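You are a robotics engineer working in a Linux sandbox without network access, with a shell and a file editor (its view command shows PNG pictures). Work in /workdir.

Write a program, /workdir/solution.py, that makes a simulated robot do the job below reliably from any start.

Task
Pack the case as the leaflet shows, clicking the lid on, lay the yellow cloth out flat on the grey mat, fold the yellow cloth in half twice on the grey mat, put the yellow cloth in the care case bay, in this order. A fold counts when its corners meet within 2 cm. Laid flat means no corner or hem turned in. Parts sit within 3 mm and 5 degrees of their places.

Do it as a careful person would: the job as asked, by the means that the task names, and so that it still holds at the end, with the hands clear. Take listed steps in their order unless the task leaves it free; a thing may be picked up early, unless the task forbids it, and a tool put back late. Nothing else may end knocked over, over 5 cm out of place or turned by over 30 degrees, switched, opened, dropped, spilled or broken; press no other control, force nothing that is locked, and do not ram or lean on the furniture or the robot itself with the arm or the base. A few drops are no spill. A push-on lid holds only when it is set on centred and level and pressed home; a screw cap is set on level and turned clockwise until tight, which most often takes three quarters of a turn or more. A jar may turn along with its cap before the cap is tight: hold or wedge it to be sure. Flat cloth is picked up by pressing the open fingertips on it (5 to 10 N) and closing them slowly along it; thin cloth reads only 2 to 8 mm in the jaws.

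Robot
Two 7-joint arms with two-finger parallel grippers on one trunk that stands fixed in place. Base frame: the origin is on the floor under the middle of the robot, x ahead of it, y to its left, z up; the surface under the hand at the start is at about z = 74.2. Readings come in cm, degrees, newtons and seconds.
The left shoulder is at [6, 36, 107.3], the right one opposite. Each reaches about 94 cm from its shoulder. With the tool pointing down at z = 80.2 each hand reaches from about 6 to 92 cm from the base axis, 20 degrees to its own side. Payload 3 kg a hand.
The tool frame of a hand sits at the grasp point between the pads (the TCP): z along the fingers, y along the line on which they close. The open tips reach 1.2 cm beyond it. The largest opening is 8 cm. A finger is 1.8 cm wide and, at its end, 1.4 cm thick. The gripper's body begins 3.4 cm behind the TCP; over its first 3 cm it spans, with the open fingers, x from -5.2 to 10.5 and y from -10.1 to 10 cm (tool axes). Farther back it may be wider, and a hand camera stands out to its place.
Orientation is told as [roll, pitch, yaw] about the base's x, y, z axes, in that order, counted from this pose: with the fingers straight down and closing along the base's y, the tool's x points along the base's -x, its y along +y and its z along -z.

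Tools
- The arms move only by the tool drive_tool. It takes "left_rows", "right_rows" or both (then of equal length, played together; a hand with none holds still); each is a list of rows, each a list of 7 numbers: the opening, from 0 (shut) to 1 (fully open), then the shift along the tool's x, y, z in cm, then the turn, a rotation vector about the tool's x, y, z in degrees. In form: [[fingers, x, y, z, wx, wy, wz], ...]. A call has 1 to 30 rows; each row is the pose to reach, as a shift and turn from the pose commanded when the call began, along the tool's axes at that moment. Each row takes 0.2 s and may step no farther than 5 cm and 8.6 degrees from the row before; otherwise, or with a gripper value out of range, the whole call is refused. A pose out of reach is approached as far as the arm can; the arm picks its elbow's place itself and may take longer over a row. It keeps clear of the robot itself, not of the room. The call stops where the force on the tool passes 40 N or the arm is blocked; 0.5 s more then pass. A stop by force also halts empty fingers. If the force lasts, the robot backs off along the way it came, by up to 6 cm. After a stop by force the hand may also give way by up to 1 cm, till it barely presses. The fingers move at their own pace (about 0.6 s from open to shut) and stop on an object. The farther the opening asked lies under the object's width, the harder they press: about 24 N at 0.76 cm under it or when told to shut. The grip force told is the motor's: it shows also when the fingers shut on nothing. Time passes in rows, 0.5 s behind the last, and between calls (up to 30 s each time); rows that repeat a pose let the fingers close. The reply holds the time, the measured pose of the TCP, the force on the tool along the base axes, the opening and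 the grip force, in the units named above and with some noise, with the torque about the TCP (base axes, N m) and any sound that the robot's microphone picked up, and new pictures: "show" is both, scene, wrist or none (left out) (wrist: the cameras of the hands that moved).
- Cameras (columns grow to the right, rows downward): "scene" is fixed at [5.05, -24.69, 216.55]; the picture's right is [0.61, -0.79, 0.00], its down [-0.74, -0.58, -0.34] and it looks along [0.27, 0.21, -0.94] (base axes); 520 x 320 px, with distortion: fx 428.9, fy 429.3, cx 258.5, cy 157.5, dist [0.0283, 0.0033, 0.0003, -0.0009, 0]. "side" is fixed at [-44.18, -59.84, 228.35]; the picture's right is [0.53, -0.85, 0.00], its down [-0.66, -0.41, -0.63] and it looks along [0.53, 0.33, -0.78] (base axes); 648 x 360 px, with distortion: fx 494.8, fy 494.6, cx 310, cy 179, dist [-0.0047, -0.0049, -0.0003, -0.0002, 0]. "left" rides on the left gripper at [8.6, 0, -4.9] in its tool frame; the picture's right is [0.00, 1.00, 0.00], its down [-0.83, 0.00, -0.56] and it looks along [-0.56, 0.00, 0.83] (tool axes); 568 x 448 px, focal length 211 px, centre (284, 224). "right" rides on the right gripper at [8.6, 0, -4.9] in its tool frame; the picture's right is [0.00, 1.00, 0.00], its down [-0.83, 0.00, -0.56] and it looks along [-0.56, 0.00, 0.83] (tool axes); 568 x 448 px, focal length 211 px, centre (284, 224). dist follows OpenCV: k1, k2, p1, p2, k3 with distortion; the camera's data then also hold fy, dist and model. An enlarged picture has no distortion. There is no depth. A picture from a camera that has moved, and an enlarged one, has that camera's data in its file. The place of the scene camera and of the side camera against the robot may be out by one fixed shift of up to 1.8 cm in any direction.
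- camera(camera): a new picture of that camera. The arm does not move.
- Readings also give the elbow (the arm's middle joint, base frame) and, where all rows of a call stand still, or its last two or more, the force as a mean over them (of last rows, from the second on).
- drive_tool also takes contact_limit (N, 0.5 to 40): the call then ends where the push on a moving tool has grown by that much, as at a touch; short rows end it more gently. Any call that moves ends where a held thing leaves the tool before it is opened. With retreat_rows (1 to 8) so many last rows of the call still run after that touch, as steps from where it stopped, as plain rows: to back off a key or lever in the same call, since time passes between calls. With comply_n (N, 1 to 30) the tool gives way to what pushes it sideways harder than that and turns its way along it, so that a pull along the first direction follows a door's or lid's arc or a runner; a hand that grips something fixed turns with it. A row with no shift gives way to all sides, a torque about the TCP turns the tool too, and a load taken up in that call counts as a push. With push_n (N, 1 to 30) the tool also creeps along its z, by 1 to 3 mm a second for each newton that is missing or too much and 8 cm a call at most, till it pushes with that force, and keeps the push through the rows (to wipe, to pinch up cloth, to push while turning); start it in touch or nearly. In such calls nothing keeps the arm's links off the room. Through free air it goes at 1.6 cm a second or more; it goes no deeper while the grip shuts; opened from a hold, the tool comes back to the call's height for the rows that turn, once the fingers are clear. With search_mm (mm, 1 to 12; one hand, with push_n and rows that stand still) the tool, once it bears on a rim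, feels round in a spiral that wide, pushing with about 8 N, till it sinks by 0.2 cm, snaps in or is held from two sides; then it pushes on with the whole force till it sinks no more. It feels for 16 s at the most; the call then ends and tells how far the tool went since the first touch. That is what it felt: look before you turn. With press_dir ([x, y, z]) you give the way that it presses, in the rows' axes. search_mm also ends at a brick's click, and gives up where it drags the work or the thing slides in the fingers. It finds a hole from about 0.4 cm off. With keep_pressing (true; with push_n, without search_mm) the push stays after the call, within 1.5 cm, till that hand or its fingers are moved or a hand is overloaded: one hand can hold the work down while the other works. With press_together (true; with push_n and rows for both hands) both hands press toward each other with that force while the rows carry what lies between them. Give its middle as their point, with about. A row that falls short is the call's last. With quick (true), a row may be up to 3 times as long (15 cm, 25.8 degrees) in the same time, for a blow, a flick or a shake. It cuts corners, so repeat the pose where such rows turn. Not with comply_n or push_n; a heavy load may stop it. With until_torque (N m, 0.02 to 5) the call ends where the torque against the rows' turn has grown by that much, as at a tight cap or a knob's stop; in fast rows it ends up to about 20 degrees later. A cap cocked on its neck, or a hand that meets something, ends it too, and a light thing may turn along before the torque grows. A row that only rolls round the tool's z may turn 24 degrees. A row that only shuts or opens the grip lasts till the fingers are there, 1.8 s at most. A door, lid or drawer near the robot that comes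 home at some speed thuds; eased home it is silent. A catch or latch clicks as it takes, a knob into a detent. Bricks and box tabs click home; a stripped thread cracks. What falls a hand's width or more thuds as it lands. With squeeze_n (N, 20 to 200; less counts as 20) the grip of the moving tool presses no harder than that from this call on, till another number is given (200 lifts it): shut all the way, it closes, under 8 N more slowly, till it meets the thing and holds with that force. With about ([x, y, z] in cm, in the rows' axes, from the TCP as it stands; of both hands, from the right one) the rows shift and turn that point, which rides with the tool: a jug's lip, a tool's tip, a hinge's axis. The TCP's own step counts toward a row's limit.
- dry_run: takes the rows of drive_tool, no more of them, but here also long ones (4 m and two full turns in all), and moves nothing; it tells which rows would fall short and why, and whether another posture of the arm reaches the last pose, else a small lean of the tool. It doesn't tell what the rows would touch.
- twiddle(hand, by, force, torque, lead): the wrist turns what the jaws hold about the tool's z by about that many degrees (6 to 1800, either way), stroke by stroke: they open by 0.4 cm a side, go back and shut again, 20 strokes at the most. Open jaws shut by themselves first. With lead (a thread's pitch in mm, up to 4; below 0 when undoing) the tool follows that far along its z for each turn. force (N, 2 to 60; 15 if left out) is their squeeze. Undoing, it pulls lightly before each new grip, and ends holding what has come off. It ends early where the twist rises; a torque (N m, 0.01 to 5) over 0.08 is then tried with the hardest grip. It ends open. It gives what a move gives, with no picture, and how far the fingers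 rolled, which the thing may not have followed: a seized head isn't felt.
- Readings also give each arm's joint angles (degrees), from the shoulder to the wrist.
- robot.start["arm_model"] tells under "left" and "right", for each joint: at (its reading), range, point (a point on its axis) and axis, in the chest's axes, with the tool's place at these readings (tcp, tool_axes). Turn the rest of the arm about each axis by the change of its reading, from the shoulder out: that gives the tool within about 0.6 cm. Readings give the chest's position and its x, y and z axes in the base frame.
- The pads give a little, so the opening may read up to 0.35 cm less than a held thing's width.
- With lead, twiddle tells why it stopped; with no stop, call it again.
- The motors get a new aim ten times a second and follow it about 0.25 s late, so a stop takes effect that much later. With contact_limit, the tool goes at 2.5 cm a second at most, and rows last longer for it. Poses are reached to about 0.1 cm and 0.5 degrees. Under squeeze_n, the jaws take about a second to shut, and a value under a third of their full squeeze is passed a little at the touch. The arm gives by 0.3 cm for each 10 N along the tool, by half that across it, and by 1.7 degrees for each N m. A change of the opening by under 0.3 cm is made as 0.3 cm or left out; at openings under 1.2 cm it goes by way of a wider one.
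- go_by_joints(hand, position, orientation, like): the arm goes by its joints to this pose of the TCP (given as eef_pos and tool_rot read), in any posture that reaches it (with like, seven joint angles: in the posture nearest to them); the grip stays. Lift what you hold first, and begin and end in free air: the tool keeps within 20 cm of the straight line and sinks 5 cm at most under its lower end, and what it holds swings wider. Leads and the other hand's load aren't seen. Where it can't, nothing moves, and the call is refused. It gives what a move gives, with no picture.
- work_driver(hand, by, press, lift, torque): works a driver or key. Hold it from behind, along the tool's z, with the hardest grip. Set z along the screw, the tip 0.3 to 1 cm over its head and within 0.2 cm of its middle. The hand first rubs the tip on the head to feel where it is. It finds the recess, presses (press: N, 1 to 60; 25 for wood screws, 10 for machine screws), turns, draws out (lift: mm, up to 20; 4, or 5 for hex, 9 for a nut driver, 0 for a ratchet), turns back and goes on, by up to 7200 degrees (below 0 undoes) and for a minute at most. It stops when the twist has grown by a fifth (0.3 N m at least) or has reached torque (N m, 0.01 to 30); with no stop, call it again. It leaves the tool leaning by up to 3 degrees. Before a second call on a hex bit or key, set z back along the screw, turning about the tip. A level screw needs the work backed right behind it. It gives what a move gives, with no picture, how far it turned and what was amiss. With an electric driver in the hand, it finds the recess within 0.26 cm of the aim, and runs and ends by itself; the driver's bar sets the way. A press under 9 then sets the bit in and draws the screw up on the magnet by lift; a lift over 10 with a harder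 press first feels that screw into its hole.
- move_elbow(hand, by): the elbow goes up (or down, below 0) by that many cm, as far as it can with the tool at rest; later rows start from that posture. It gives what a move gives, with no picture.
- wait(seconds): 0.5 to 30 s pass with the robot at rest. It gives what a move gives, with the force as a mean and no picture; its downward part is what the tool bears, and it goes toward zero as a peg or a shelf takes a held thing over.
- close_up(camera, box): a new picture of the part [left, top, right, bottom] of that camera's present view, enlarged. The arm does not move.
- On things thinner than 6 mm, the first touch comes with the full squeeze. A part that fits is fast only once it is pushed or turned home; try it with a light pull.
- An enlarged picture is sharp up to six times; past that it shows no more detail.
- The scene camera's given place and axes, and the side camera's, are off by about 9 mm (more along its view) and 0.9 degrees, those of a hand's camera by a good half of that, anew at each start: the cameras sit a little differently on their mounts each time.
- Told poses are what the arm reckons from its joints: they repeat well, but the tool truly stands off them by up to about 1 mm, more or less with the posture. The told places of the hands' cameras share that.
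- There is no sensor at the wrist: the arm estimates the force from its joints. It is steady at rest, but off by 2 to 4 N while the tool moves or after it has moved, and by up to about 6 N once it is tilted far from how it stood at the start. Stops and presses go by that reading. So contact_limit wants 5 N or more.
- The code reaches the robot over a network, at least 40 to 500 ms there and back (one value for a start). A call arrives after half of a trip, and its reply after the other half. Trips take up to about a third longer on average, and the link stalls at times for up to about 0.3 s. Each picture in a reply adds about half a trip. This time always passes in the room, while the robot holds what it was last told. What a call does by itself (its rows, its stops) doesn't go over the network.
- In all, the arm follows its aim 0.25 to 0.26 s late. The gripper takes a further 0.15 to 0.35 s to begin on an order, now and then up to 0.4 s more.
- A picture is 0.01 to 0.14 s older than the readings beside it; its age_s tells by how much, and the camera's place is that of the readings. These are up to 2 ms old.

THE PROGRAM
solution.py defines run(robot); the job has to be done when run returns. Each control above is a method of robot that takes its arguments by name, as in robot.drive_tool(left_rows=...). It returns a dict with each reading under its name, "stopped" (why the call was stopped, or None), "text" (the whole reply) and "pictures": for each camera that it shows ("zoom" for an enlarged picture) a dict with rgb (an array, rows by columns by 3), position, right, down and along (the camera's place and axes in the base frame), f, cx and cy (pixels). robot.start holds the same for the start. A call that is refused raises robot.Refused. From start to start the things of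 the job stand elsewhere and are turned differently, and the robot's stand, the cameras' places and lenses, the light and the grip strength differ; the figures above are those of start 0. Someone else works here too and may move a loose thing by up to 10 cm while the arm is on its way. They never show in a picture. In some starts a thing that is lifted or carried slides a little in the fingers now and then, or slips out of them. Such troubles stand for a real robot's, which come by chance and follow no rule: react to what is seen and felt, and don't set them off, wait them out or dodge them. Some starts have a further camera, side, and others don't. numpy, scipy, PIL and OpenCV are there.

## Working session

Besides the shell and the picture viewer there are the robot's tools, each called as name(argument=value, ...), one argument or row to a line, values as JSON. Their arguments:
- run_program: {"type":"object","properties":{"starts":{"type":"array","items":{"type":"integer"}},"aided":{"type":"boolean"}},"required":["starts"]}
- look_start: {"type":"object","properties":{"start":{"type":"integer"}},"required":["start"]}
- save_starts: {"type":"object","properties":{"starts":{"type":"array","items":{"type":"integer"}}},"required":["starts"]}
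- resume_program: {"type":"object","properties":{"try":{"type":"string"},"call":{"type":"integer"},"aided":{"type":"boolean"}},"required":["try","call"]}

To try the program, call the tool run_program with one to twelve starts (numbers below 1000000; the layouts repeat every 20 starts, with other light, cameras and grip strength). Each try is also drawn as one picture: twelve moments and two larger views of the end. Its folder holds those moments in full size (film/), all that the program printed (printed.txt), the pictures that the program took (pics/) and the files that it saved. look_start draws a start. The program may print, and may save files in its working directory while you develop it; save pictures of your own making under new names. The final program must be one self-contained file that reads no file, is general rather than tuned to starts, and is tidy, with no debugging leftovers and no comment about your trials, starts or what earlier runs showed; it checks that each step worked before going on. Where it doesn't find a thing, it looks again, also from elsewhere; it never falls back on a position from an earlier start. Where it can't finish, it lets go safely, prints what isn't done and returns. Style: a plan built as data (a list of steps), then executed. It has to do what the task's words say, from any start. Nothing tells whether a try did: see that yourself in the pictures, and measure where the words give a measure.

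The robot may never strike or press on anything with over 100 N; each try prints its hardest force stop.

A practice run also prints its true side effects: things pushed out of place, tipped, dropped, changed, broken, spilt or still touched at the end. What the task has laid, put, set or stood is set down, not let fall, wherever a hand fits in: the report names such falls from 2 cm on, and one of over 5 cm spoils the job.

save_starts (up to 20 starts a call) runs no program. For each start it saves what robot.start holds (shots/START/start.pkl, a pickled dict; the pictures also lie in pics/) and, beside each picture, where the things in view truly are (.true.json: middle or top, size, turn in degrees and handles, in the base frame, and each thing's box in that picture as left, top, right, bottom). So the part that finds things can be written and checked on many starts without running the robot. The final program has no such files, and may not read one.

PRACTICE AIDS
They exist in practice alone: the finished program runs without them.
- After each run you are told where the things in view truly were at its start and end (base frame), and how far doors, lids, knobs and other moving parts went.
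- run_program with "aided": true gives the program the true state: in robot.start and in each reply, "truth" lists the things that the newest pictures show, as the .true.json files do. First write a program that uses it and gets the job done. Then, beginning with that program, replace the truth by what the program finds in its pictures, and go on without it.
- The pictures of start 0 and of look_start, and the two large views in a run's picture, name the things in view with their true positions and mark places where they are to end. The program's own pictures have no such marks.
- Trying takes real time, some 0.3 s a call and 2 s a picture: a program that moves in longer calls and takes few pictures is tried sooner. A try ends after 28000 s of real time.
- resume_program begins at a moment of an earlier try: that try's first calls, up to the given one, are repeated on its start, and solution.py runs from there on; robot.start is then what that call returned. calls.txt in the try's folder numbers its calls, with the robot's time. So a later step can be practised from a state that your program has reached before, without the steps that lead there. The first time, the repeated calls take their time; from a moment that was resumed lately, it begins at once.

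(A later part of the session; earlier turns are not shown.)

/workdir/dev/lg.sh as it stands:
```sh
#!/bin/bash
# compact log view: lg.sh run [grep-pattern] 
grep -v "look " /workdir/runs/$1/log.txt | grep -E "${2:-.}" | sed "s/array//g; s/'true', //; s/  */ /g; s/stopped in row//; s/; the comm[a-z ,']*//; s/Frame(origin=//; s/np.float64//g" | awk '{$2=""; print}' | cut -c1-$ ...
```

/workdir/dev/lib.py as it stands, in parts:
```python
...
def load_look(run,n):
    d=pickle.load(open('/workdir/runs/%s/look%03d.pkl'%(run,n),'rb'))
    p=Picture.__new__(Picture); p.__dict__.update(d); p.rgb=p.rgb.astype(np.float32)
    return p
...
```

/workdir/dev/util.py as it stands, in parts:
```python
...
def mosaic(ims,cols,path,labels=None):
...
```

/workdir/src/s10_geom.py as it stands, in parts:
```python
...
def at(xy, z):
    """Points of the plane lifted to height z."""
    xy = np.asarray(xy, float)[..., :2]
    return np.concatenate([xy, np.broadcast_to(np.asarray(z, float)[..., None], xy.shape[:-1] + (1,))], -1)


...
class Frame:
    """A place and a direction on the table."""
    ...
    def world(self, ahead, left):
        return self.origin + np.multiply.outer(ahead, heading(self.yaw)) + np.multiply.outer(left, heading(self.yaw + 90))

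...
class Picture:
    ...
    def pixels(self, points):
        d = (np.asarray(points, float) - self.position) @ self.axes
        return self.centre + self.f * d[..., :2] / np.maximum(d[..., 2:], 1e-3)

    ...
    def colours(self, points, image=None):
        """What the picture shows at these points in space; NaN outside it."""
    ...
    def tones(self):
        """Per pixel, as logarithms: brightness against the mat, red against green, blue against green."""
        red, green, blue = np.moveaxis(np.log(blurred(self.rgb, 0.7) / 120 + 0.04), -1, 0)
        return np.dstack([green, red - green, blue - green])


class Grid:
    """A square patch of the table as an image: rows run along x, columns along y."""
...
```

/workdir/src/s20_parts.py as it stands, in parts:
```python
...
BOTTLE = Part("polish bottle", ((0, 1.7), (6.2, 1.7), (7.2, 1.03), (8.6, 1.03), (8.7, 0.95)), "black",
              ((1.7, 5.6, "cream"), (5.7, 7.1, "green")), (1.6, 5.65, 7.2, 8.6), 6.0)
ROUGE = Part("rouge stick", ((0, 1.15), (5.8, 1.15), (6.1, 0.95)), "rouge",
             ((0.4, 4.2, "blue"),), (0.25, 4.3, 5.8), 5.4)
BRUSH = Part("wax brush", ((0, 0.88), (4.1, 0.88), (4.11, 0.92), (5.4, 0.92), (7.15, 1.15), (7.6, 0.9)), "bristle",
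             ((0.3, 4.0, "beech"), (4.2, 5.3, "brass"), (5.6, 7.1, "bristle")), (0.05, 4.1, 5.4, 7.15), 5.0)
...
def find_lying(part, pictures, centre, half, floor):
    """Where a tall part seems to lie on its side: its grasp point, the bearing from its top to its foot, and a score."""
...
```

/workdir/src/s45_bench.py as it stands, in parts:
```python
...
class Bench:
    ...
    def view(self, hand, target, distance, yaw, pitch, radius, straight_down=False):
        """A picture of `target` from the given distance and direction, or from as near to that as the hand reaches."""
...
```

```bash
cd /workdir && cat src/s50_pack.py
```

```text
# ---------------------------------------------------------------- the job: packing

def gap_to_box(local, radius, xs, ys):
    """Distance on the level from a disc to a box."""
    out = np.maximum([xs[0] - local[0], ys[0] - local[1]], [local[0] - xs[1], local[1] - ys[1]])
    return np.linalg.norm(np.maximum(out, 0)) + min(out.max(), 0) - radius


def gaps_to(places, points):
    """For each place, the distance on the level to the nearest of these points."""
    places = np.asarray(places, float)[..., None, :2]
    return np.linalg.norm(places - np.asarray(points)[:, :2], axis=-1).min(-1, initial=99.0)


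@dataclass
class Hold:
    """A part in a hand: the hand's pitch, how far the part hangs below the TCP, and how far it reaches out."""
    hand: str
    part: Part
    pitch: float
    depth: float
    radius: float
    width: float = 0.0

    def pose(self, base, yaw):
        """The pose of the hand that puts the part's underside there."""
        return pose(base, base[2] + self.depth, yaw, self.pitch)


class Packer:
    """Puts the parts into the case. The right hand serves the case; the left hands parts over by way of the mat."""

    def __init__(self, bench):
        self.bench, self.rig = bench, bench.rig
        self.mistaken = {part: [] for part in PARTS}  # places where a closer look did not find the part

    # looking

    def survey(self, parts=PARTS, near=None):
        """Finds these parts, standing or lying. It looks around `near` first, then from more sides until all are seen."""
        bench = self.bench
        views = [(hand, bench.mat.world(ahead, left), yaw) for hand, ahead, left, yaw in (
            ("left", -4, 34, 0), ("left", -6, 30, -75), ("right", -6, -6, 40), ("right", -4, -28, 0),
            ("left", -10, 38, 40), ("left", 4, 30, -130), ("right", -4, -14, -30), ("right", -12, -2, 110))]
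        if near is not None:
            hand = "left" if self.rig.stretch("right", near) > REACH - 14 else "right"
            views = [(hand, near, self.rig.easy_yaw(hand, near) + 45 * side) for side in (1, -1)] + views
        for part in parts:
            bench.feet.pop(part, None)
            bench.lying.pop(part, None)
        pictures = []
        for hand, target, yaw in views:
            pictures.append(bench.view(hand, at(target, bench.table), 38, yaw, 12, 25))
            if len(pictures) < 2:
                continue
            heap = cloth_places(pictures, bench.mat.world(0.0, 25.0), bench.table + 1.5)
            bench.heap = heap if len(heap) > 0.7 * len(bench.heap) else bench.heap
            for part in sorted(set(parts) - set(bench.feet), key=(LID, TIN, BOTTLE, ROUGE, BRUSH).index):
                self.spot(part, pictures, *((near, 18) if near is not None and len(pictures) == 2
                                            else (bench.mat.world(-2.0, 5.0), 55)))
            if len(bench.feet) == len(PARTS):
                return
        raise Trouble("not found: " + ", ".join(part.name for part in PARTS if part not in bench.feet))

    def spot(self, part, pictures, centre, half):
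        """Notes where the part is, if these pictures show it plainly."""
        bench = self.bench
        taken = [(foot, other.radius) for other, foot in bench.feet.items()] + [(xy, 0.5) for xy in self.mistaken[part]]
        xy, score = find_standing(part, pictures, centre, half, bench.table, taken)
        note("survey", part.name, xy, score)
        if part.bands and score < 0.6:
            grasp, yaw, lying = find_lying(part, pictures, centre, half, bench.table)
            note("   lying", grasp, yaw, lying)
            if lying > max(score, 0.4):
                xy, score, bench.lying[part] = grasp, lying, yaw
        if score > (0.58 if part is TIN and gaps_to(xy, bench.heap) < 1 and len(pictures) < 4 else 0.4):
            bench.feet[part] = at(xy, bench.floor_at(xy, part.radius))

    def sight(self, hand, part, foot, reach=4.0):
        """The exact place of a part that stands within `reach` of `foot`, or None."""
        picture = self.rig.look(hand, foot + UP * part.height / 2, 3 + part.height / 3 + reach / 2)
        xy, score = find_standing(part, [picture], foot, reach, foot[2])
        if score < 0.22:
            note("sight", part.name, "none", score)
            return None
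        xy, share = fit_standing(part, picture, xy, foot[2])
        note("sight", part.name, xy, score, share, "err", xy - where(part.name)[:2])
        return xy if share > 0.55 else None

    def touches_cloth(self, hand, part):
        """Whether the cloth stands against the part. Where it may, a look from straight above tells."""
        bench = self.bench
        foot = bench.feet[part]
        if gaps_to(foot, bench.heap) > part.radius + 3.5:
            return False
        yaw = bearing(foot[:2] - self.rig.shoulder[hand])
        picture = bench.view(hand, foot + UP * 3, 24, yaw, 15 if self.rig.stretch(hand, foot) > 55 else 30, 18,
                             straight_down=True)
        heap = cloth_places([picture], foot, bench.table + 3)
        bench.heap = np.r_[bench.heap[gaps_to(bench.heap, [foot]) > 8],
                           heap[np.abs(gaps_to(heap, [foot]) - part.radius - 4.2) < 4]]
        note("cloth gap", part.name, gaps_to(foot, bench.heap) - part.radius)
        return gaps_to(foot, bench.heap) < part.radius + 1.2

    # planning

    def clearances(self, part, xy, yaw, opening):
        """How far the hand, holding `part` at xy, keeps from each other part."""
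        level = self.bench.floor_at(xy, part.radius) + (TIP + 0.3 if part in self.bench.lying else part.grip)
        gaps = {}
        for other, foot in self.bench.feet.items():
            if other is part:
                continue
            local = Frame(np.asarray(xy[:2]), yaw).local(foot)
            above = foot[2] + other.height - level
            side = opening / 2 + np.interp(above, [0, 3.4], [1.5, 2.8])
            gaps[other] = gap_to_box(local, other.radius, (-1.1, 1.1), (-side, side)) if above > -TIP - 0.3 else 9.0
            if above > 3.4 - 0.5:
                gaps[other] = min(gaps[other], gap_to_box(local, other.radius, (-10.5, 5.2), (-10.1, 10.1)))
        return gaps

    def best_yaw(self, hand, part, xy):
        """The best yaw for handling the part at xy, and the parts that are in the way even so."""
        bench = self.bench
        opening = 2 * part.radius + 1.8
        soft = np.r_[bench.heap, bench.case_walls()]
        choices = []
        for yaw in bench.lying[part] + np.arange(-720, 360, 180) if part in bench.lying else np.arange(-270.0, 270.0, 10.0):
            lean = abs(self.rig.lean(hand, xy, yaw))
            if abs(yaw - self.rig.easy_yaw(hand, xy)) > 135:
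                continue
            gaps = self.clearances(part, xy, yaw, opening)
            blockers = [other for other, gap in gaps.items() if gap < 0.7]
            ahead, aside = np.abs(Frame(np.asarray(xy[:2]), yaw).local(soft)).T
            under_fingers = np.sum((ahead < 1.5) * np.interp(aside, [part.radius + 0.8, opening / 2 + 2.2], [0.6, 0]))
            under_body = np.sum((ahead < 8) & (aside < 9))
            cost = (10 * len(blockers) - min([2.5, *gaps.values()]) + under_fingers + 0.002 * under_body
                    + abs(yaw) / 150 + (lean / 5) ** 2)
            choices.append((cost, yaw, blockers))
        return min(choices, key=lambda choice: choice[0])[1:]

    def free_spot(self, hold):
        """A place on the mat within reach of both the holding hand and the right one, clear of other things."""
        bench, rig, part = self.bench, self.rig, hold.part
        spots = bench.mat.world(*np.meshgrid(np.arange(-14, 14.1, 2), np.arange(-14, 14.1, 2))).reshape(-1, 2)
        merit = 2 * np.minimum(gaps_to(spots, bench.heap), 9) + 2 * np.minimum(gaps_to(spots, bench.case_walls()), 12)
        for hand in {hold.hand, "right"}:
            stretch = rig.stretch(hand, spots)
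            merit -= 3 * np.abs(stretch - np.clip(stretch, NEAREST + 5, REACH - 3))
        for other, foot in bench.feet.items():
            if other is not part:
                distance = gaps_to(spots, [foot])
                merit += 3 * np.minimum(distance, 8) + (abs(other.height - part.height) > 2.4) * np.minimum(distance, 17)
        shared = spots[np.argmin(np.maximum(*(rig.stretch(hand, spots) for hand in HANDS)))]
        away = gaps_to(spots, [shared])
        merit += 0.8 * np.minimum(away, 17) if part.height > 5 and LID not in bench.packed else -0.05 * away
        return spots[np.argmax(merit - 0.02 * gaps_to(spots, [bench.feet[part]]))]

    def carry_levels(self, hold, places):
        """For each place, the height of the TCP at which the part and the hand clear everything there."""
        bench, part = self.bench, hold.part
        things = [([foot], other.radius, foot[2] + other.height) for other, foot in bench.feet.items() if other is not part]
        things += [(bench.case_walls(), 0.5, bench.table + CASE_HEIGHT), (bench.heap, 0.5, bench.table + 6.5)]
        levels = np.full(len(places), bench.mat_top + 1.8 + hold.depth)
        for points, radius, top in things:
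            gaps = gaps_to(places, points) - radius
            levels = np.maximum(levels, np.select([gaps < hold.radius + 1.2, gaps < part.radius + 4.0, gaps < 16],
                                                  [top + 1.5 + hold.depth, top + 1.2 + TIP, top + 1.5 - 3.4]))
        return levels

    # handling

    def pick(self, hand, part, high):
        """Takes hold of the part where it stands, by its very top if `high`. None if that did not work."""
        bench, rig = self.bench, self.rig
        foot = bench.feet[part]
        yaw, _ = self.best_yaw(hand, part, foot)
        depth = max(part.grip, part.height - 0.1) if high else part.grip
        hold = Hold(hand, part, np.clip(rig.lean(hand, foot, yaw), -15, 20), depth, part.radius, part.width_at(depth))
        bench.give_room(hand, foot)
        rig.opening[hand] = min(8.0, 2 * part.radius + (0.9 if high else 1.8))
        tallest = max(f[2] + p.height for p, f in bench.feet.items() if np.linalg.norm(f[:2] - foot[:2]) < 17)
        hover = max(foot[2] + part.height + 3.5, tallest - 1.0, foot[2] + 8.0)
        bench.fly(hand, raised(hold.pose(foot, yaw), hover), rest=1)
        xy = self.sight(hand, part, foot)
        if xy is None:
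            self.mistaken[part].append(foot)
            self.survey([part], foot[:2])
            return None
        self.mistaken[part].clear()
        bench.feet[part] = at(xy, bench.floor_at(xy, part.radius))
        if np.linalg.norm(xy - foot[:2]) > 1.0:
            return None
        return self.close_on(hold, hold.pose(bench.feet[part], yaw), part.height - depth)

    def close_on(self, hold, grasp, proud):
        """Comes down on a part that stands `proud` over the pose `grasp`, and grips it. None if that did not work."""
        rig, hand = self.rig, hold.hand
        hover = rig.pose(hand)[2]
        rig.go(hand, raised(grasp, hover), raised(grasp, grasp[2] + proud + TIP + 0.6), step=2.0)
        rig.go(hand, grasp, step=0.5, contact_limit=8)
        if rig.pose(hand)[2] < grasp[2] + 0.4:
            rig.settle(hand, grasp, 0.06)
            rig.set_opening([hand], 0)
            note("gripped", hold.part.name, rig.width(hand), rig.pose(hand) - grasp, grasp[3:], inhand(hand, hold.part))
            if abs(rig.width(hand) - hold.width + 0.1) < 0.4:
                return hold
            rig.set_opening([hand], hold.width + 1.0)
        note("blocked", rig.pose(hand), grasp, rig.force(hand))
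        rig.go(hand, raised(rig.pose(hand), hover), step=2.0)
        self.survey([hold.part], grasp[:2])
        return None

    def let_go(self, hold):
        rig, hand, part = self.rig, hold.hand, hold.part
        rig.set_opening([hand], max(rig.width(hand), hold.width) + 0.7)
        rig.opening[hand] = max(rig.opening[hand], 2 * part.radius + 0.6)
        place = rig.pose(hand)
        clear = place[2] + part.height - hold.depth + TIP + 0.5
        rig.go(hand, raised(place, clear), raised(place, max(clear + 2.0, self.bench.table + 10)), step=1.5, rest=1)

    def kept(self, hold):
        """Whether the part is still in the fingers. If it is not, it is looked for."""
        rig, hand = self.rig, hold.hand
        if rig.state["stopped"]:
            rig.play({hand: [rig.pose(hand)] * 3})
        if rig.width(hand) > hold.width - 0.8:
            return True
        place = rig.pose(hand)
        note("LOST", hold.part.name, place, inhand(hand, hold.part))
        rig.go(hand, raised(place, self.bench.table + CRUISE + 3), step=2.0)
        self.survey([hold.part], place[:2])
        return False

    def carry(self, hold, target):
        """Takes the held part to the pose `target`, no higher than is needed. False if it got lost on the way."""
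        rig, hand = self.rig, hold.hand
        for extra in (0.0, 3.0):
            start = rig.pose(hand)
            path = np.linspace(start, target, 2 + int(np.linalg.norm(target[:2] - start[:2])))
            apart = np.linalg.norm(path[:, None, :2] - path[:, :2], axis=-1)
            path[:, 2] = (self.carry_levels(hold, path) - 0.8 * np.maximum(apart - 2.5, 0)).max(1) + extra
            stopped = (rig.go(hand, path[0], step=1.5, smooth=True)
                       or rig.go(hand, *path, target, step=2.0, smooth=True, rest=1))
            if not self.kept(hold):
                return False
            if not stopped:
                note("held", hold.part.name, inhand(hand, hold.part))
                return True
        raise Trouble(f"the way with the {hold.part.name} is blocked")

    def set_down(self, hold, spot=None, yaw=None):
        """Puts the held part on the mat, by default on a free spot. False if it got lost on the way."""
        bench, rig, hand = self.bench, self.rig, hold.hand
        spot = at(self.free_spot(hold) if spot is None else spot, bench.mat_top)
        yaw = self.best_yaw(hand, hold.part, spot)[0] if yaw is None else yaw
        bench.give_room(hand, spot)
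        if not self.carry(hold, hold.pose(spot + UP * 1.8, yaw)):
            return False
        rig.lower(hand, spot[2] + hold.depth - 0.4, step=0.2)
        self.let_go(hold)
        bench.feet[hold.part] = spot
        return True

    def stand_up(self, part):
        """One step toward standing a fallen part up: it is laid on the mat foot to the robot, and from there raised."""
        bench, rig = self.bench, self.rig
        hand = bench.hand_for(bench.feet[part])
        rig.opening[hand] = 2 * part.radius + 2.0
        above = bench.view(hand, bench.feet[part], 22, self.best_yaw(hand, part, bench.feet[part])[0], 10, 10, True)
        xy, bearing_to_foot, score = find_lying(part, [above], bench.feet[part], 10, bench.feet[part][2])
        note("lying", part.name, xy, bearing_to_foot, score, where(part.name))
        if score < 0.25:
            self.survey([part], xy)
            return
        bench.feet[part], bench.lying[part] = at(xy, bench.floor_at(xy)), bearing_to_foot
        spots = bench.mat.world(*np.meshgrid(np.arange(0.0, 11, 2), np.arange(-6.0, 11, 2))).reshape(-1, 2)
        things = np.r_[bench.heap, bench.case_walls(), [f[:2] for p, f in bench.feet.items() if p is not part]]
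        room = gaps_to(spots[:, None] - np.outer([0, 6, 12, 18], [1, 0]), things).min(1)
        spot = spots[np.argmax(np.minimum(room, 13) - np.maximum(rig.stretch(hand, spots) - REACH + 8, 0))]
        backward = rig.wrist_yaw(hand, spot, 180.0)
        ready = np.linalg.norm(xy - spot) < 3 and abs(wrap(bearing_to_foot - 180)) < 15
        yaw = backward + wrap(bearing_to_foot - 180) if ready else self.best_yaw(hand, part, xy)[0]
        hold = Hold(hand, part, -20.0 if ready else 0.0, max(part.lying_height, TIP + 0.4), part.grip, 2 * part.lying_height)
        grasp = hold.pose(bench.feet[part], yaw)
        bench.fly(hand, raised(grasp, bench.table + 11))
        if not self.close_on(hold, grasp, 2 * part.radius - hold.depth):
            return
        if not ready:
            if self.set_down(hold, spot, rig.wrist_yaw(hand, spot, 180 + yaw - bearing_to_foot)):
                bench.lying[part] = 180.0
            return
        upright = pose(xy, bench.mat_top + part.grip + 1.5, yaw, hold.pitch + 90)
        rig.go(hand, raised(grasp, upright[2]), upright, step=1.5, rest=1)
        if self.kept(hold):
            rig.lower(hand, upright[2] - 2.2, step=0.15)
            rig.set_opening([hand], rig.opening[hand] + hold.width + 2.0)
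            back = rig.pose(hand) + np.r_[-5 * attitude(*upright[3:])[:, 2], 0, 0, 0]
            rig.go(hand, back, raised(back, bench.table + 20), pose(back, bench.table + 20, yaw), step=2.0)
            del bench.lying[part]

    def fetch(self, part):
        """Gets the part into the right hand, first moving aside whatever stands in the way."""
        bench = self.bench
        wanted = [part]
        for _ in range(20):
            current = wanted[-1]
            hand = bench.hand_for(bench.feet[current])
            tangled = current not in bench.lying and self.touches_cloth(hand, current)
            blockers = [other for other in self.best_yaw(hand, current, bench.feet[current])[1]
                        if other not in wanted and other not in bench.packed]
            if blockers:
                wanted.append(max(blockers, key=lambda other: other.height))
            elif current in bench.lying:
                self.stand_up(current)
            elif hold := self.pick(hand, current, tangled):
                if current is part and hand == "right" and not tangled:
                    return hold
                if self.set_down(hold) and current is not part:
                    wanted.pop()
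                if tangled:
                    bench.heap = bench.heap[:0]
                    self.survey([])
        raise Trouble(f"the {part.name} could not be picked up")

    def line_up(self, hold):
        """Brings the held part next to its seat and takes the case's exact place. False if the part got lost."""
        bench, part = self.bench, hold.part
        for _ in range(3):
            hover = bench.table + (CASE_FLOOR + TIN.height + 1.8 if part is LID else CASE_HEIGHT + 1.5)
            beyond = at(bench.seat(part)[:2] + 2.5 * heading(bench.case.yaw), hover)
            if not self.carry(hold, hold.pose(beyond, bench.case.yaw)):
                return False
            standing = [(part, beyond)] + [(p, bench.seat(p)) for p in bench.packed]
            picture = self.rig.look("right", at(bench.seat(part), bench.table + CASE_RACK), 10.0)
            focus = bench.case.local(bench.seat(part))[1]
            if any(bench.refit_case(picture, bench.case, shift, standing, focus) for shift in (0, 1.5)):
                return True
            self.rig.go("right", raised(self.rig.pose("right"), bench.table + CRUISE + hold.depth + 3), step=2.0)
            bench.locate_case()
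        raise Trouble("the holes of the case were not seen")

    def over_seat(self, hold, height):
        """Holds the part this high over its seat, and gives the pose of the hand with the part seated."""
        rig = self.rig
        seated = hold.pose(self.bench.seat(hold.part), self.bench.case.yaw)
        above = raised(seated, seated[2] + height)
        rig.go("right", raised(seated, max(rig.pose("right")[2], above[2])), above, step=0.8, rest=1)
        rig.settle("right", above)
        return seated

    def insert(self, hold):
        """Lowers the held part into its hole, feeling for it if it meets the rim. False if it does not go in."""
        rig = self.rig
        seated = self.over_seat(hold, CASE_RACK - CASE_FLOOR + 0.5)
        for _ in range(3):
            rig.lower("right", seated[2] - 0.4, step=0.2)
            note("lowered", rig.pose("right") - seated, rig.force("right"))
            if rig.pose("right")[2] < seated[2] + 0.7 or rig.width("right") < hold.width - 0.8:
                self.let_go(hold)
                return True
            rig.play({"right": [rig.pose("right")] * 3}, push_n=5, search_mm=3)
            note("searched", rig.pose("right") - seated, rig.force("right"))
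        return False

    def click_on(self, hold):
        """Sets the held lid on the tin and presses it home. True once it has been heard to snap."""
        rig = self.rig
        seated = self.over_seat(hold, LID.height + 0.4)
        rig.heard.clear()
        rig.lower("right", seated[2] - 0.4, step=0.15)
        note("lowered", rig.pose("right") - seated, rig.force("right"))
        rig.play({"right": [rig.pose("right")] * 8}, push_n=15)
        note("pushed", rig.pose("right") - seated, rig.force("right"))
        self.let_go(hold)
        top = self.bench.seat(LID) + UP * LID.height
        touch = pose(top, top[2] + TIP, seated[3])
        rig.opening["right"] = 1.5
        for _ in range(3):
            rig.go("right", raised(touch, rig.pose("right")[2]), raised(touch, touch[2] + 1.2), step=2.0, rest=1)
            rig.lower("right", touch[2] - 0.5, step=0.2)
            rig.play({"right": [rig.pose("right")] * 10}, push_n=30)
            proud = rig.pose("right")[2] - touch[2]
            note("pressed", proud, rig.force("right"), rig.heard)
            rig.go("right", raised(rig.pose("right"), self.bench.table + 10), step=1.5, rest=1)
            if any("snap" in sound or "click" in sound for sound in rig.heard):
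                return True
        return proud < 0.15

    def seated(self, part):
        """Whether the part is seen standing in its seat."""
        seat = self.bench.seat(part)
        xy = self.sight("right", part, seat, 1.0)
        note("seated", part.name, None if xy is None else xy - seat[:2])
        return xy is not None and np.linalg.norm(xy - seat[:2]) < 0.6

    def pack(self, part):
        """Puts one part in its place and sees that it is there."""
        bench = self.bench
        for _ in range(8):
            hold = self.fetch(part)
            if not self.line_up(hold):
                continue
            placed = self.click_on(hold) if part is LID else self.insert(hold)
            if placed and self.seated(part):
                bench.feet[part] = bench.seat(part)
                bench.packed.append(part)
                return
            if placed or part is LID:
                self.survey([part], bench.seat(part)[:2])
            elif self.set_down(hold):
                bench.locate_case()
        raise Trouble(f"the {part.name} did not go into its place")
```

```bash
cd /workdir && cat dev/devhead.py dev/lib.py dev/x_pack.py dev/x_lie.py; dev/lg.sh 014_start8 "lying|survey" 220; dev/lg.sh 014_start17 "lying|survey" 220
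```

```text
import pickle, time
_T0=time.time(); _LOG=open('log.txt','w'); _RIG=[]
np.set_printoptions(precision=2,suppress=True,linewidth=200)
def note(*a):
    t=_RIG[0].state['clock'] if _RIG else 0
    print('%6.1f %4d'%(t,time.time()-_T0),*[round(float(x),2) if isinstance(x,(float,np.floating)) else (repr(x) if isinstance(x,str) and '\n' in x else x) for x in a],file=_LOG,flush=True)
_look=Rig.look; _N=[0]
def _keep(self,hand,*a,**k):
    p=_look(self,hand,*a,**k); _N[0]+=1
    q=Picture.__new__(Picture); q.__dict__.update(p.__dict__); d=dict(q.__dict__); d['rgb']=d['rgb'].astype(np.float16)
    d.update(hand=hand,pose=self.pose(hand),width=self.width(hand),clock=self.state['clock'],truth=self.state.get('truth'))
    pickle.dump(d,open('look%03d.pkl'%_N[0],'wb')); note('   look',_N[0],hand)
    return p
Rig.look=_keep
_init=Rig.__init__
def _i(self,robot):
    if 'arm_model' not in robot.start: robot.start['arm_model']={h:{'point':[0,np.array([6,36*SIDE[h],0])]} for h in HANDS}
    _init(self,robot); _RIG[:]=[self]
Rig.__init__=_i
def truth(name):
    for t in _RIG[0].state.get('truth') or []:
        if t['name']==name: return t
_SEEN={}
def where(name):
    t=truth(name) or _SEEN.get(name)
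    if not t: return np.full(3,np.nan)
    return np.array(t.get('centre') or t.get('top'),float)
def inhand(hand,part):
    r=_RIG[0]; p=r.pose(hand); tool=attitude(*p[3:]); t=truth(part.name)
    if not t: return None
    return 'true',(where(part.name)-p[:3])@tool-[0,0,part.grip-part.height/2],{k:v for k,v in t.items() if k in('tilt',)}
_play=Rig.play
def _p(self,tracks,**o):
    r=_play(self,tracks,**o)
    for t in self.state.get('truth') or []: _SEEN[t['name']]=t
    for l in self.state['text'].split('\n'):
        if l.startswith('heard'): note('   ',l,[k for k in self.state if 'hear' in k or 'sound' in k])
    if r and 'changed by as much' not in r: note('    STOP',r[:110])
    return r
Rig.play=_p
import glob, pickle, sys
sys.path.insert(0,'/workdir/dev')
from util import *
def note(*a): print(*a)
_src=''.join(open(f).read() for f in sorted(glob.glob('/workdir/src/s[0-8]*.py')))
exec(compile(_src,'solution_src','exec'))
np.set_printoptions(precision=2,suppress=True,linewidth=200)
def load_look(run,n):
    d=pickle.load(open('/workdir/runs/%s/look%03d.pkl'%(run,n),'rb'))
    p=Picture.__new__(Picture); p.__dict__.update(d); p.rgb=p.rgb.astype(np.float32)
    return p
def img(p,gain=1.0):
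    return np.clip(np.nan_to_num(p.rgb)*gain,0,255).astype(np.uint8).copy()
def dots(im,uv,col=(0,255,255),r=1):
    for u in np.asarray(uv).reshape(-1,2):
        if np.isfinite(u).all() and np.abs(u).max()<1e4: cv2.circle(im,(int(round(u[0])),int(round(u[1]))),r,col,-1)
    return im
def run(robot):
    bench=Bench(robot); pk=Packer(bench)
    bench.get_bearings(); note('table',bench.table,bench.mat,bench.rig.mount)
    bench.locate_case(); pk.survey()
    try:
        for part in PARTS: pk.pack(part)
    except Trouble as e:
        note('TROUBLE',e); print('TROUBLE',e)
    bench.park('right'); bench.park('left')
    pickle.dump({k:v for k,v in bench.__dict__.items() if k in('table',)}|{'mat':bench.mat.__dict__,'case':bench.case.__dict__,'mount':bench.rig.mount,'grey':bench.rig.grey},open('bench.pkl','wb'))
def knock(pk,part,direction):
    """dev: lay a part on its side by tilting it in the hand and letting go"""
    bench,rig=pk.bench,pk.rig
    hold=pk.fetch(part); spot=bench.mat.world(-4.,direction/20.)
    pk.carry(hold,hold.pose(at(spot,bench.mat_top+1.5),direction))
    rig.go('right',pose(spot,bench.mat_top+hold.depth+0.3,direction,-30),rest=1); rig.set_opening(['right'],7); rig.go('right',pose(spot,95,direction),step=2)
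    pk.survey([part],spot)
def run(robot):
    bench=Bench(robot); pk=Packer(bench)
    bench.get_bearings(); bench.locate_case(); pk.survey()
    try:
        for k,part in enumerate(PARTS):
            if part.bands: knock(pk,part,(0,70,-40,130,30,-70)[(k+int(bench.mat.origin[0]/5+.5))%6])
            pk.pack(part)
    except Trouble as e:
        note('TROUBLE',e); print('TROUBLE',e)
    bench.park('right'); bench.park('left')
60.1  survey red lid [42.66 18.39] 0.8
60.1  survey wax tin [33.59 7.37] 0.78
60.1  survey polish bottle [39.29 32.87] 0.73
60.1  survey rouge stick [29.16 17.02] 0.71
60.1  survey wax brush [47.8 32.6] 0.74
213.5  survey polish bottle [ 39.42 -13.73] 0.3
213.5  lying [ 40. -12.73] 288.0 0.44
217.4  lying polish bottle [ 39.69 -13.52] 306.0 0.39 [ 40.7 -14.9 75.9]
256.2  lying polish bottle [ 46. -19.9] 168.0 0.27 [ 44.2 -19.5 75.9]
340.6  survey rouge stick [ 41.92 -13.73] 0.4
340.6  lying [ 38.32 -13.77] 0.0 0.74
343.1  lying rouge stick [ 38.33 -13.78] 0.0 0.62 [ 40.7 -13.7 75.4]
370.6  lying rouge stick [ 45.88 -19.62] 180.0 0.58 [ 43.5 -19.6 75.4]
480.1  survey wax brush [ 42.1 -15.89] 0.24
480.1  lying [ 41.28 -13.28] 72.0 0.3
487.4  survey wax brush [ 66.22 -10.91] 0.24
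487.4  lying [ 41.32 -13.27] 72.0 0.29
496.6  survey wax brush [ 66.22 -10.91] 0.23
496.6  lying [ 41.32 -13.27] 72.0 0.29
509.9  survey wax brush [ 66.22 -10.91] 0.22
509.9  lying [ 41.31 -13.11] 72.0 0.29
519.8  survey wax brush [ 42.02 -56.69] 0.26
519.8  lying [ 41.33 -12.95] 72.0 0.27
531.2  survey wax brush [ 42.02 -56.69] 0.25
531.2  lying [ 41.33 -12.95] 72.0 0.27
548.1  survey wax brush [ 42.02 -56.69] 0.24
548.1  lying [ 41.33 -12.95] 72.0 0.27
565.4  survey wax brush [ 42.02 -56.69] 0.23
565.4  lying [ 41.31 -12.92] 72.0 0.28
582.4  survey wax brush [ 42.02 -56.69] 0.23
582.4  lying [ 41.31 -12.91] 72.0 0.29
60.2  survey red lid [51.66 1.62] 0.78
60.2  survey wax tin [41.63 16.64] 0.69
60.2  survey polish bottle [51.49 10.81] 0.7
60.2  survey rouge stick [41.99 6.11] 0.77
60.2  survey wax brush [46.08 28.75] 0.71
178.8  survey polish bottle [ 57.69 -20.97] 0.28
178.8  lying [ 53.23 -17.6 ] 324.0 0.34
185.2  survey polish bottle [ 57.69 -20.97] 0.27
185.2  lying [ 53.23 -17.6 ] 324.0 0.34
192.2  survey polish bottle [ 57.69 -20.97] 0.26
192.2  lying [ 53.48 -17.86] 330.0 0.36
202.3  survey polish bottle [ 36.21 -15.63] 0.25
202.3  lying [ 53.54 -17.72] 324.0 0.35
209.4  survey polish bottle [ 36.21 -15.62] 0.25
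209.4  lying [ 53.46 -17.62] 318.0 0.33
218.7  survey polish bottle [ 36.21 -15.62] 0.24
218.7  lying [ 53.46 -17.62] 318.0 0.33
233.3  survey polish bottle [ 36.21 -15.62] 0.23
233.3  lying [ 53.46 -17.84] 324.0 0.36
251.9  survey polish bottle [56.44 -8.84] 0.23
251.9  lying [ 53.48 -17.84] 324.0 0.36
270.2  survey polish bottle [ 52.91 -23.15] 0.23
270.2  lying [ 53.44 -17.82] 324.0 0.34
```

```bash
cd /workdir && cat dev/util.py | head -40; grep -n -E "look|lying" runs/014_start8/log.txt | awk 'NR>20' | head -80 | awk '{$1="";$2=""; print}' | cut -c1-90 | tr '\n' ';'
```

```text
import numpy as np, cv2, pickle, json, glob
def load_start(s):
    d=pickle.load(open(f'/workdir/shots/{s}/start.pkl','rb'))
    th={}
    for f in glob.glob(f'/workdir/shots/{s}/pics/*.true.json'):
        for t in json.load(open(f))['things']: th[t['name']]=t
    return d,th
def load_pic(path):
    path=path.replace('.png','').replace('.json','')
    p=json.load(open(path+'.json'))
    for k in('position','right','down','along'): p[k]=np.array(p[k],float)
    p['rgb']=cv2.imread(path+'.png')[:,:,::-1].copy()
    return p
def proj(p,X):
    d=np.asarray(X,float)-p['position']
    z=d@p['along']; x=d@p['right']/z; y=d@p['down']/z
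    if 'dist' in p:
        k1,k2,p1,p2,k3=p['dist']; r2=x*x+y*y; k=1+k1*r2+k2*r2*r2+k3*r2**3
        x,y=x*k+2*p1*x*y+p2*(r2+2*x*x),y*k+p1*(r2+2*y*y)+2*p2*x*y
    return np.stack([p['cx']+p['f']*x,p['cy']+p.get('fy',p['f'])*y],-1)
def ortho(p,c,half,res,z):
    n=int(2*half*res); a=half-(np.arange(n)+.5)/res
    X,Y=np.meshgrid(c[0]+a,c[1]+a,indexing='ij')
    uv=proj(p,np.stack([X,Y,np.full_like(X,z)],-1)).astype(np.float32)-0.5
    return cv2.remap(p['rgb'],uv[...,0],uv[...,1],cv2.INTER_CUBIC)
def mosaic(ims,cols,path,labels=None):
    ims=[np.ascontiguousarray(i) for i in ims]
    h=max(i.shape[0] for i in ims); w=max(i.shape[1] for i in ims)
    rows=(len(ims)+cols-1)//cols; M=np.zeros((rows*h,cols*w,3),np.uint8)
    for k,i in enumerate(ims):
        if i.ndim==2: i=np.dstack([i]*3)
        if labels is not None: i=i.copy(); cv2.putText(i,str(labels[k]),(3,14),0,0.5,(0,255,255),1)
        M[k//cols*h:k//cols*h+i.shape[0],k%cols*w:k%cols*w+i.shape[1]]=i
    cv2.imwrite(path,M[:,:,::-1])
  333 look 21 right;  352 look 22 right;  355 look 23 right;  356 lying [ 40. -12.73] 288.0 0.44;  358 look 24 right;  359 lying polish bottle [ 39.69 -13.52] 306.0 0.39 [ 40.7 -14.9 75.9];  404 look 25 right;  404 lying polish bottle [ 46. -19.9] 168.0 0.27 [ 44.2 -19.5 75.9];  451 look 26 right;  453 look 27 right;  466 look 28 right;  487 look 29 right;  493 look 30 right;  528 look 31 right;  534 look 32 right;  535 lying [ 38.32 -13.77] 0.0 0.74;  538 look 33 right;  539 lying rouge stick [ 38.33 -13.78] 0.0 0.62 [ 40.7 -13.7 75.4];  579 look 34 right;  579 lying rouge stick [ 45.88 -19.62] 180.0 0.58 [ 43.5 -19.6 75.4];  624 look 35 right;  643 look 36 right;  661 look 37 right;  664 look 38 left;  706 look 39 right;  735 look 40 right;  740 look 41 right;  742 lying [ 41.28 -13.28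] 72.0 0.3;  751 look 42 left;  761 lying [ 41.32 -13.27] 72.0 0.29;  769 look 43 left;  779 lying [ 41.32 -13.27] 72.0 0.29;  790 look 44 right;  801 lying [ 41.31 -13.11] 72.0 0.29;  808 look 45 right;  819 lying [ 41.33 -12.95] 72.0 0.27;  827 look 46 left;  845 lying [ 41.33 -12.95] 72.0 0.27;  855 look 47 left;  872 lying [ 41.33 -12.95] 72.0 0.27;  882 look 48 right;  896 lying [ 41.31 -12.92] 72.0 0.28;  909 look 49 right;  923 lying [ 41.31 -12.91] 72.0 0.29;
```

```bash
cd /workdir && grep -n -E "look|lying" runs/014_start17/log.txt | tail -24 | awk '{$1="";$2=""; print}' | cut -c1-60 | tr '\n' ';'; cat > dev/t_ly.py <<'E'
from lib import *
ims=[];L=[]
for run,n,c,z in (('014_start8',22,(40.7,-14.9),1.7),('014_start8',23,(40.7,-14.9),1.7),('014_start8',24,(40.7,-14.9),1.7),('014_start8',25,(44.2,-19.5),1.7),('014_start8',40,(41.4,-12.1),.9),('014_start8',41,(41.4,-12.1),.9),('014_start8',44,(41.4,-12.1),.9),('014_start8',33,(40.7,-13.7),1.15)):
    p=load_look(run,n); g=Grid(c,8,16); v=g.view(p,74.2+z)
    ims.append(np.clip(np.nan_to_num(v)*1.3,0,255).astype(np.uint8)[::-1,::-1]); L.append(n)
mosaic(ims,4,'/workdir/v/ly.png',L)
E
cd dev && python3 t_ly.py
```

```text
  184 look 16 right;  192 look 17 right;  227 look 18 right;  267 look 19 right;  275 look 20 right;  312 look 21 right;  316 look 22 right;  317 lying [ 53.23 -17.6 ] 324.0 0.34;  322 look 23 left;  326 lying [ 53.23 -17.6 ] 324.0 0.34;  331 look 24 left;  336 lying [ 53.48 -17.86] 330.0 0.36;  343 look 25 right;  348 lying [ 53.54 -17.72] 324.0 0.35;  352 look 26 right;  358 lying [ 53.46 -17.62] 318.0 0.33;  364 look 27 left;  373 lying [ 53.46 -17.62] 318.0 0.33;  388 look 28 left;  403 lying [ 53.46 -17.84] 324.0 0.36;  420 look 29 right;  441 lying [ 53.48 -17.84] 324.0 0.36;  461 look 30 right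;  481 lying [ 53.44 -17.82] 324.0 0.34;
```

View /workdir/v/ly.png

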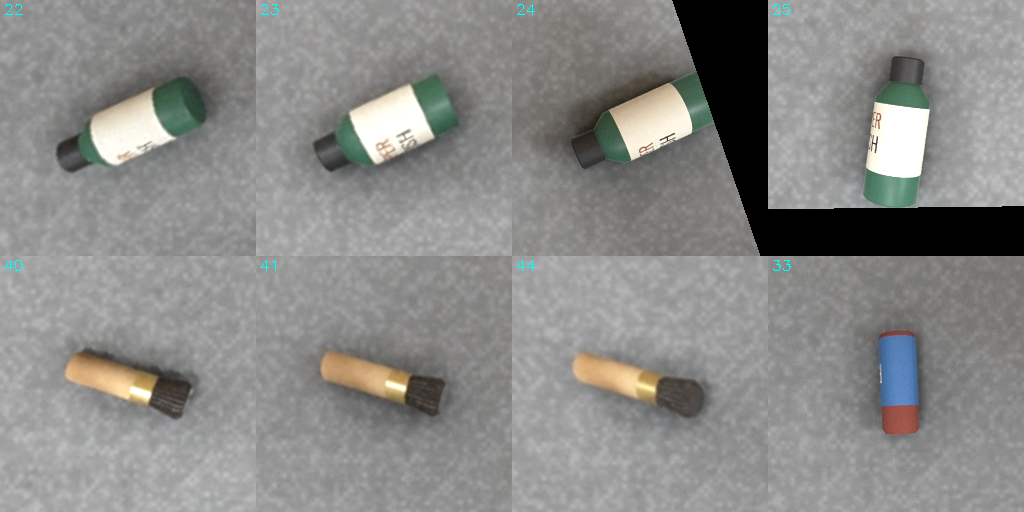

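```bash
cd /workdir && cat > dev/t_ly2.py <<'E'
from lib import *
import glob,re
cases=[]
for run in ('014_start8','014_start9','014_start13','014_start17'):
    for f in sorted(glob.glob('/workdir/runs/%s/look*.pkl'%run)):
        n=int(f[-7:-4]); p=load_look(run,n)
        for t in p.truth or []:
            for part in (BOTTLE,ROUGE,BRUSH):
                if t['name']==part.name and t.get('tilt',0)>60:
                    c=np.array(t['centre']); uv=p.pixels(c)
                    if (uv>30).all() and (uv<np.array(p.rgb.shape[1::-1])-30).all(): cases.append((run,n,part,c,p))
print(len(cases))
res={}
for run,n,part,c,p in cases:
    xy,yaw,s=find_lying(part,[p],c,6,74.2)
    top=c[:2]; T=p.tones()
    out=[]
    for low,high,col in [*part.bands,(part.bands[-1][1]+.2,part.height-.1,part.top)][:3]:
        hs=np.linspace(low,high,7)[2:-2]
        pts=np.array([Frame(xy,yaw).world(part.grip-h,l) for h in hs for l in(-.4,0,.4)])
        v=p.colours(at(pts,74.2+part.lying_height*1.8),T); out.append(np.nanmedian(v,0))
    print(run[4:],n,p.hand[0],part.name[:6],round(s,2),int(yaw),round(np.linalg.norm(p.position-c)),*out)
pickle.dump([(r,n,p.name,c) for r,n,p,c,_ in cases],open('/workdir/v/lycases.pkl','wb'))
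E
cd dev && python3 t_ly2.py
```

```text
52
start8 22 r polish 0.38 288 37 [ 0.49  0.02 -0.04] [-0.82 -0.01 -0.06] [-0.07 -0.    0.  ]
start8 23 r polish 0.36 294 36 [ 0.54  0.02 -0.06] [-0.28 -0.35 -0.17] [-0.48  0.02 -0.02]
start8 24 r polish 0.39 300 20 [ 0.46  0.04 -0.09] [-0.38 -0.35 -0.19] [-0.74  0.01 -0.01]
start8 25 r polish 0.28 168 20 [ 0.63  0.01 -0.04] [-0.24 -0.41 -0.22] [-0.54  0.02  0.  ]
start8 31 r rouge  0.58 0 37 [-0.   -0.33  0.33] [-0.47  0.58 -0.13]
start8 32 r rouge  0.63 0 36 [-0.12 -0.39  0.34] [-0.56  0.6  -0.14]
start8 33 r rouge  0.62 0 21 [-0.13 -0.37  0.34] [-0.55  0.59 -0.14]
start8 34 r rouge  0.57 180 21 [-0.   -0.35  0.34] [-0.59  0.6  -0.14]
start8 40 r wax br 0.24 72 36 [ 0.17  0.2  -0.31] [ 0.23  0.15 -0.38] [-0.75  0.1  -0.06]
start8 41 r wax br 0.24 72 36 [ 0.02  0.22 -0.32] [ 0.14  0.17 -0.43] [-0.89  0.09 -0.09]
start8 43 l wax br 0.01 258 55 [nan nan nan] [0.12 0.   0.  ] [0.07 0.   0.01]
start8 44 r wax br 0.24 78 40 [ 0.16  0.21 -0.32] [ 0.11  0.19 -0.47] [-0.7   0.08 -0.06]
start8 47 l wax br 0.01 288 56 [nan nan nan] [ 0.15 -0.    0.01] [ 0.22 -0.    0.01]
start8 48 r wax br 0.24 72 37 [ 0.11  0.2  -0.31] [ 0.13  0.16 -0.42] [-0.73  0.09 -0.07]
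start8 49 r wax br 0.25 72 38 [ 0.17  0.21 -0.33] [ 0.16  0.18 -0.48] [-0.68  0.07 -0.06]
start9 22 r polish 0.34 0 36 [ 0.48  0.02 -0.03] [-0.22 -0.24 -0.11] [-0.03 -0.    0.01]
start9 23 r polish 0.38 348 35 [ 0.31  0.03 -0.06] [-0.28 -0.41 -0.18] [-0.34  0.   -0.  ]
start9 24 r polish 0.31 0 20 [ 0.38  0.03 -0.04] [-0.07 -0.45 -0.17] [-0.31  0.    0.02]
start9 25 r polish 0.3 174 20 [ 0.35  0.02 -0.02] [-0.21 -0.45 -0.22] [-0.51  0.01  0.01]
start9 30 r rouge  0.55 72 36 [ 0.12 -0.33  0.33] [-0.37  0.6  -0.14]
start9 31 r rouge  0.56 72 36 [-0.09 -0.35  0.34] [-0.63  0.62 -0.15]
start9 32 r rouge  0.64 66 20 [-0.35 -0.37  0.32] [-0.73  0.62 -0.16]
start9 33 r rouge  0.44 180 20 [ 0.2  -0.24  0.27] [-0.41  0.59 -0.14]
start9 38 r wax br 0.18 318 37 [ 0.26  0.18 -0.29] [ 0.17  0.1  -0.27] [-0.48  0.06 -0.03]
start9 39 r wax br 0.23 312 36 [ 0.05  0.21 -0.32] [ 0.2   0.15 -0.41] [-0.78  0.08 -0.05]
start9 42 r wax br 0.2 312 38 [ 0.18  0.19 -0.3 ] [ 0.46  0.07 -0.2 ] [-0.72  0.08 -0.06]
start9 43 r wax br 0.17 312 45 [ 0.33  0.18 -0.29] [ 0.53  0.08 -0.2 ] [-0.41  0.06 -0.03]
start9 46 r wax br 0.18 318 36 [ 0.28  0.2  -0.31] [ 0.48  0.1  -0.31] [-0.52  0.07 -0.05]
start9 47 r wax br 0.17 318 37 [ 0.28  0.19 -0.3 ] [ 0.4   0.08 -0.22] [-0.53  0.07 -0.05]
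start13 21 r polish 0.43 6 37 [ 0.54  0.04 -0.07] [-0.31 -0.28 -0.13] [-0.14 -0.01  0.01]
start13 22 r polish 0.35 18 36 [ 0.46  0.05 -0.08] [-0.13 -0.32 -0.14] [-0.73  0.02 -0.  ]
start13 23 r polish 0.38 6 21 [ 0.52  0.04 -0.08] [-0.02 -0.32 -0.15] [-0.45 -0.    0.02]
start13 24 r polish 0.34 174 21 [ 0.59  0.03 -0.06] [-0.31 -0.41 -0.22] [-0.66  0.02  0.01]
start13 29 r rouge  0.61 66 37 [-0.07 -0.36  0.33] [-0.52  0.59 -0.14]
start13 30 r rouge  0.59 72 37 [-0.08 -0.37  0.33] [-0.59  0.63 -0.16]
start13 31 r rouge  0.65 66 21 [-0.23 -0.38  0.32] [-0.6   0.62 -0.16]
start13 32 r rouge  0.54 180 21 [ 0.09 -0.36  0.33] [-0.49  0.61 -0.13]
start13 33 r rouge  0.51 168 36 [ 0.09 -0.34  0.33] [-0.49  0.61 -0.14]
start13 34 r rouge  0.58 168 36 [-0.2  -0.39  0.35] [-0.71  0.62 -0.14]
start13 35 r rouge  0.56 168 21 [ 0.02 -0.35  0.33] [-0.55  0.61 -0.14]
start13 36 r rouge  0.59 180 21 [-0.03 -0.35  0.34] [-0.63  0.63 -0.14]
start13 43 r wax br 0.19 318 38 [ 0.21  0.22 -0.29] [ 0.59  0.09 -0.31] [-0.53  0.06 -0.04]
start13 44 r wax br 0.22 318 37 [ 0.11  0.23 -0.33] [ 0.16  0.19 -0.46] [-0.75  0.09 -0.04]
start13 47 r wax br 0.21 318 39 [ 0.1   0.22 -0.32] [ 0.32  0.13 -0.39] [-0.75  0.09 -0.04]
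start13 48 r wax br 0.17 318 46 [ 0.17  0.21 -0.31] [ 0.5   0.09 -0.31] [-0.71  0.06 -0.04]
start13 51 r wax br 0.23 318 37 [ 0.18  0.22 -0.33] [ 0.18  0.19 -0.47] [-0.69  0.07 -0.05]
start13 52 r wax br 0.2 318 37 [ 0.15  0.22 -0.32] [ 0.46  0.09 -0.26] [-0.64  0.06 -0.04]
start17 21 r polish 0.29 324 37 [ 0.59  0.02 -0.05] [-0.38 -0.16 -0.08] [ 0.03 -0.01  0.  ]
start17 22 r polish 0.3 324 36 [ 0.58  0.02 -0.06] [-0.08 -0.33 -0.15] [-0.67  0.02 -0.01]
start17 25 r polish 0.25 354 38 [ 0.01  0.   -0.01] [-0.18 -0.04 -0.04] [-0.58  0.02 -0.  ]
start17 29 r polish 0.27 324 36 [ 0.6   0.01 -0.03] [-0.05 -0.36 -0.15] [-0.61  0.03  0.01]
start17 30 r polish 0.25 354 37 [ 0.03  0.   -0.  ] [-0.12 -0.04 -0.02] [-0.26  0.    0.01]/workdir/dev/t_ly2.py:21: RuntimeWarning: All-NaN slice encountered
  v=p.colours(at(pts,74.2+part.lying_height*1.8),T); out.append(np.nanmedian(v,0))
```

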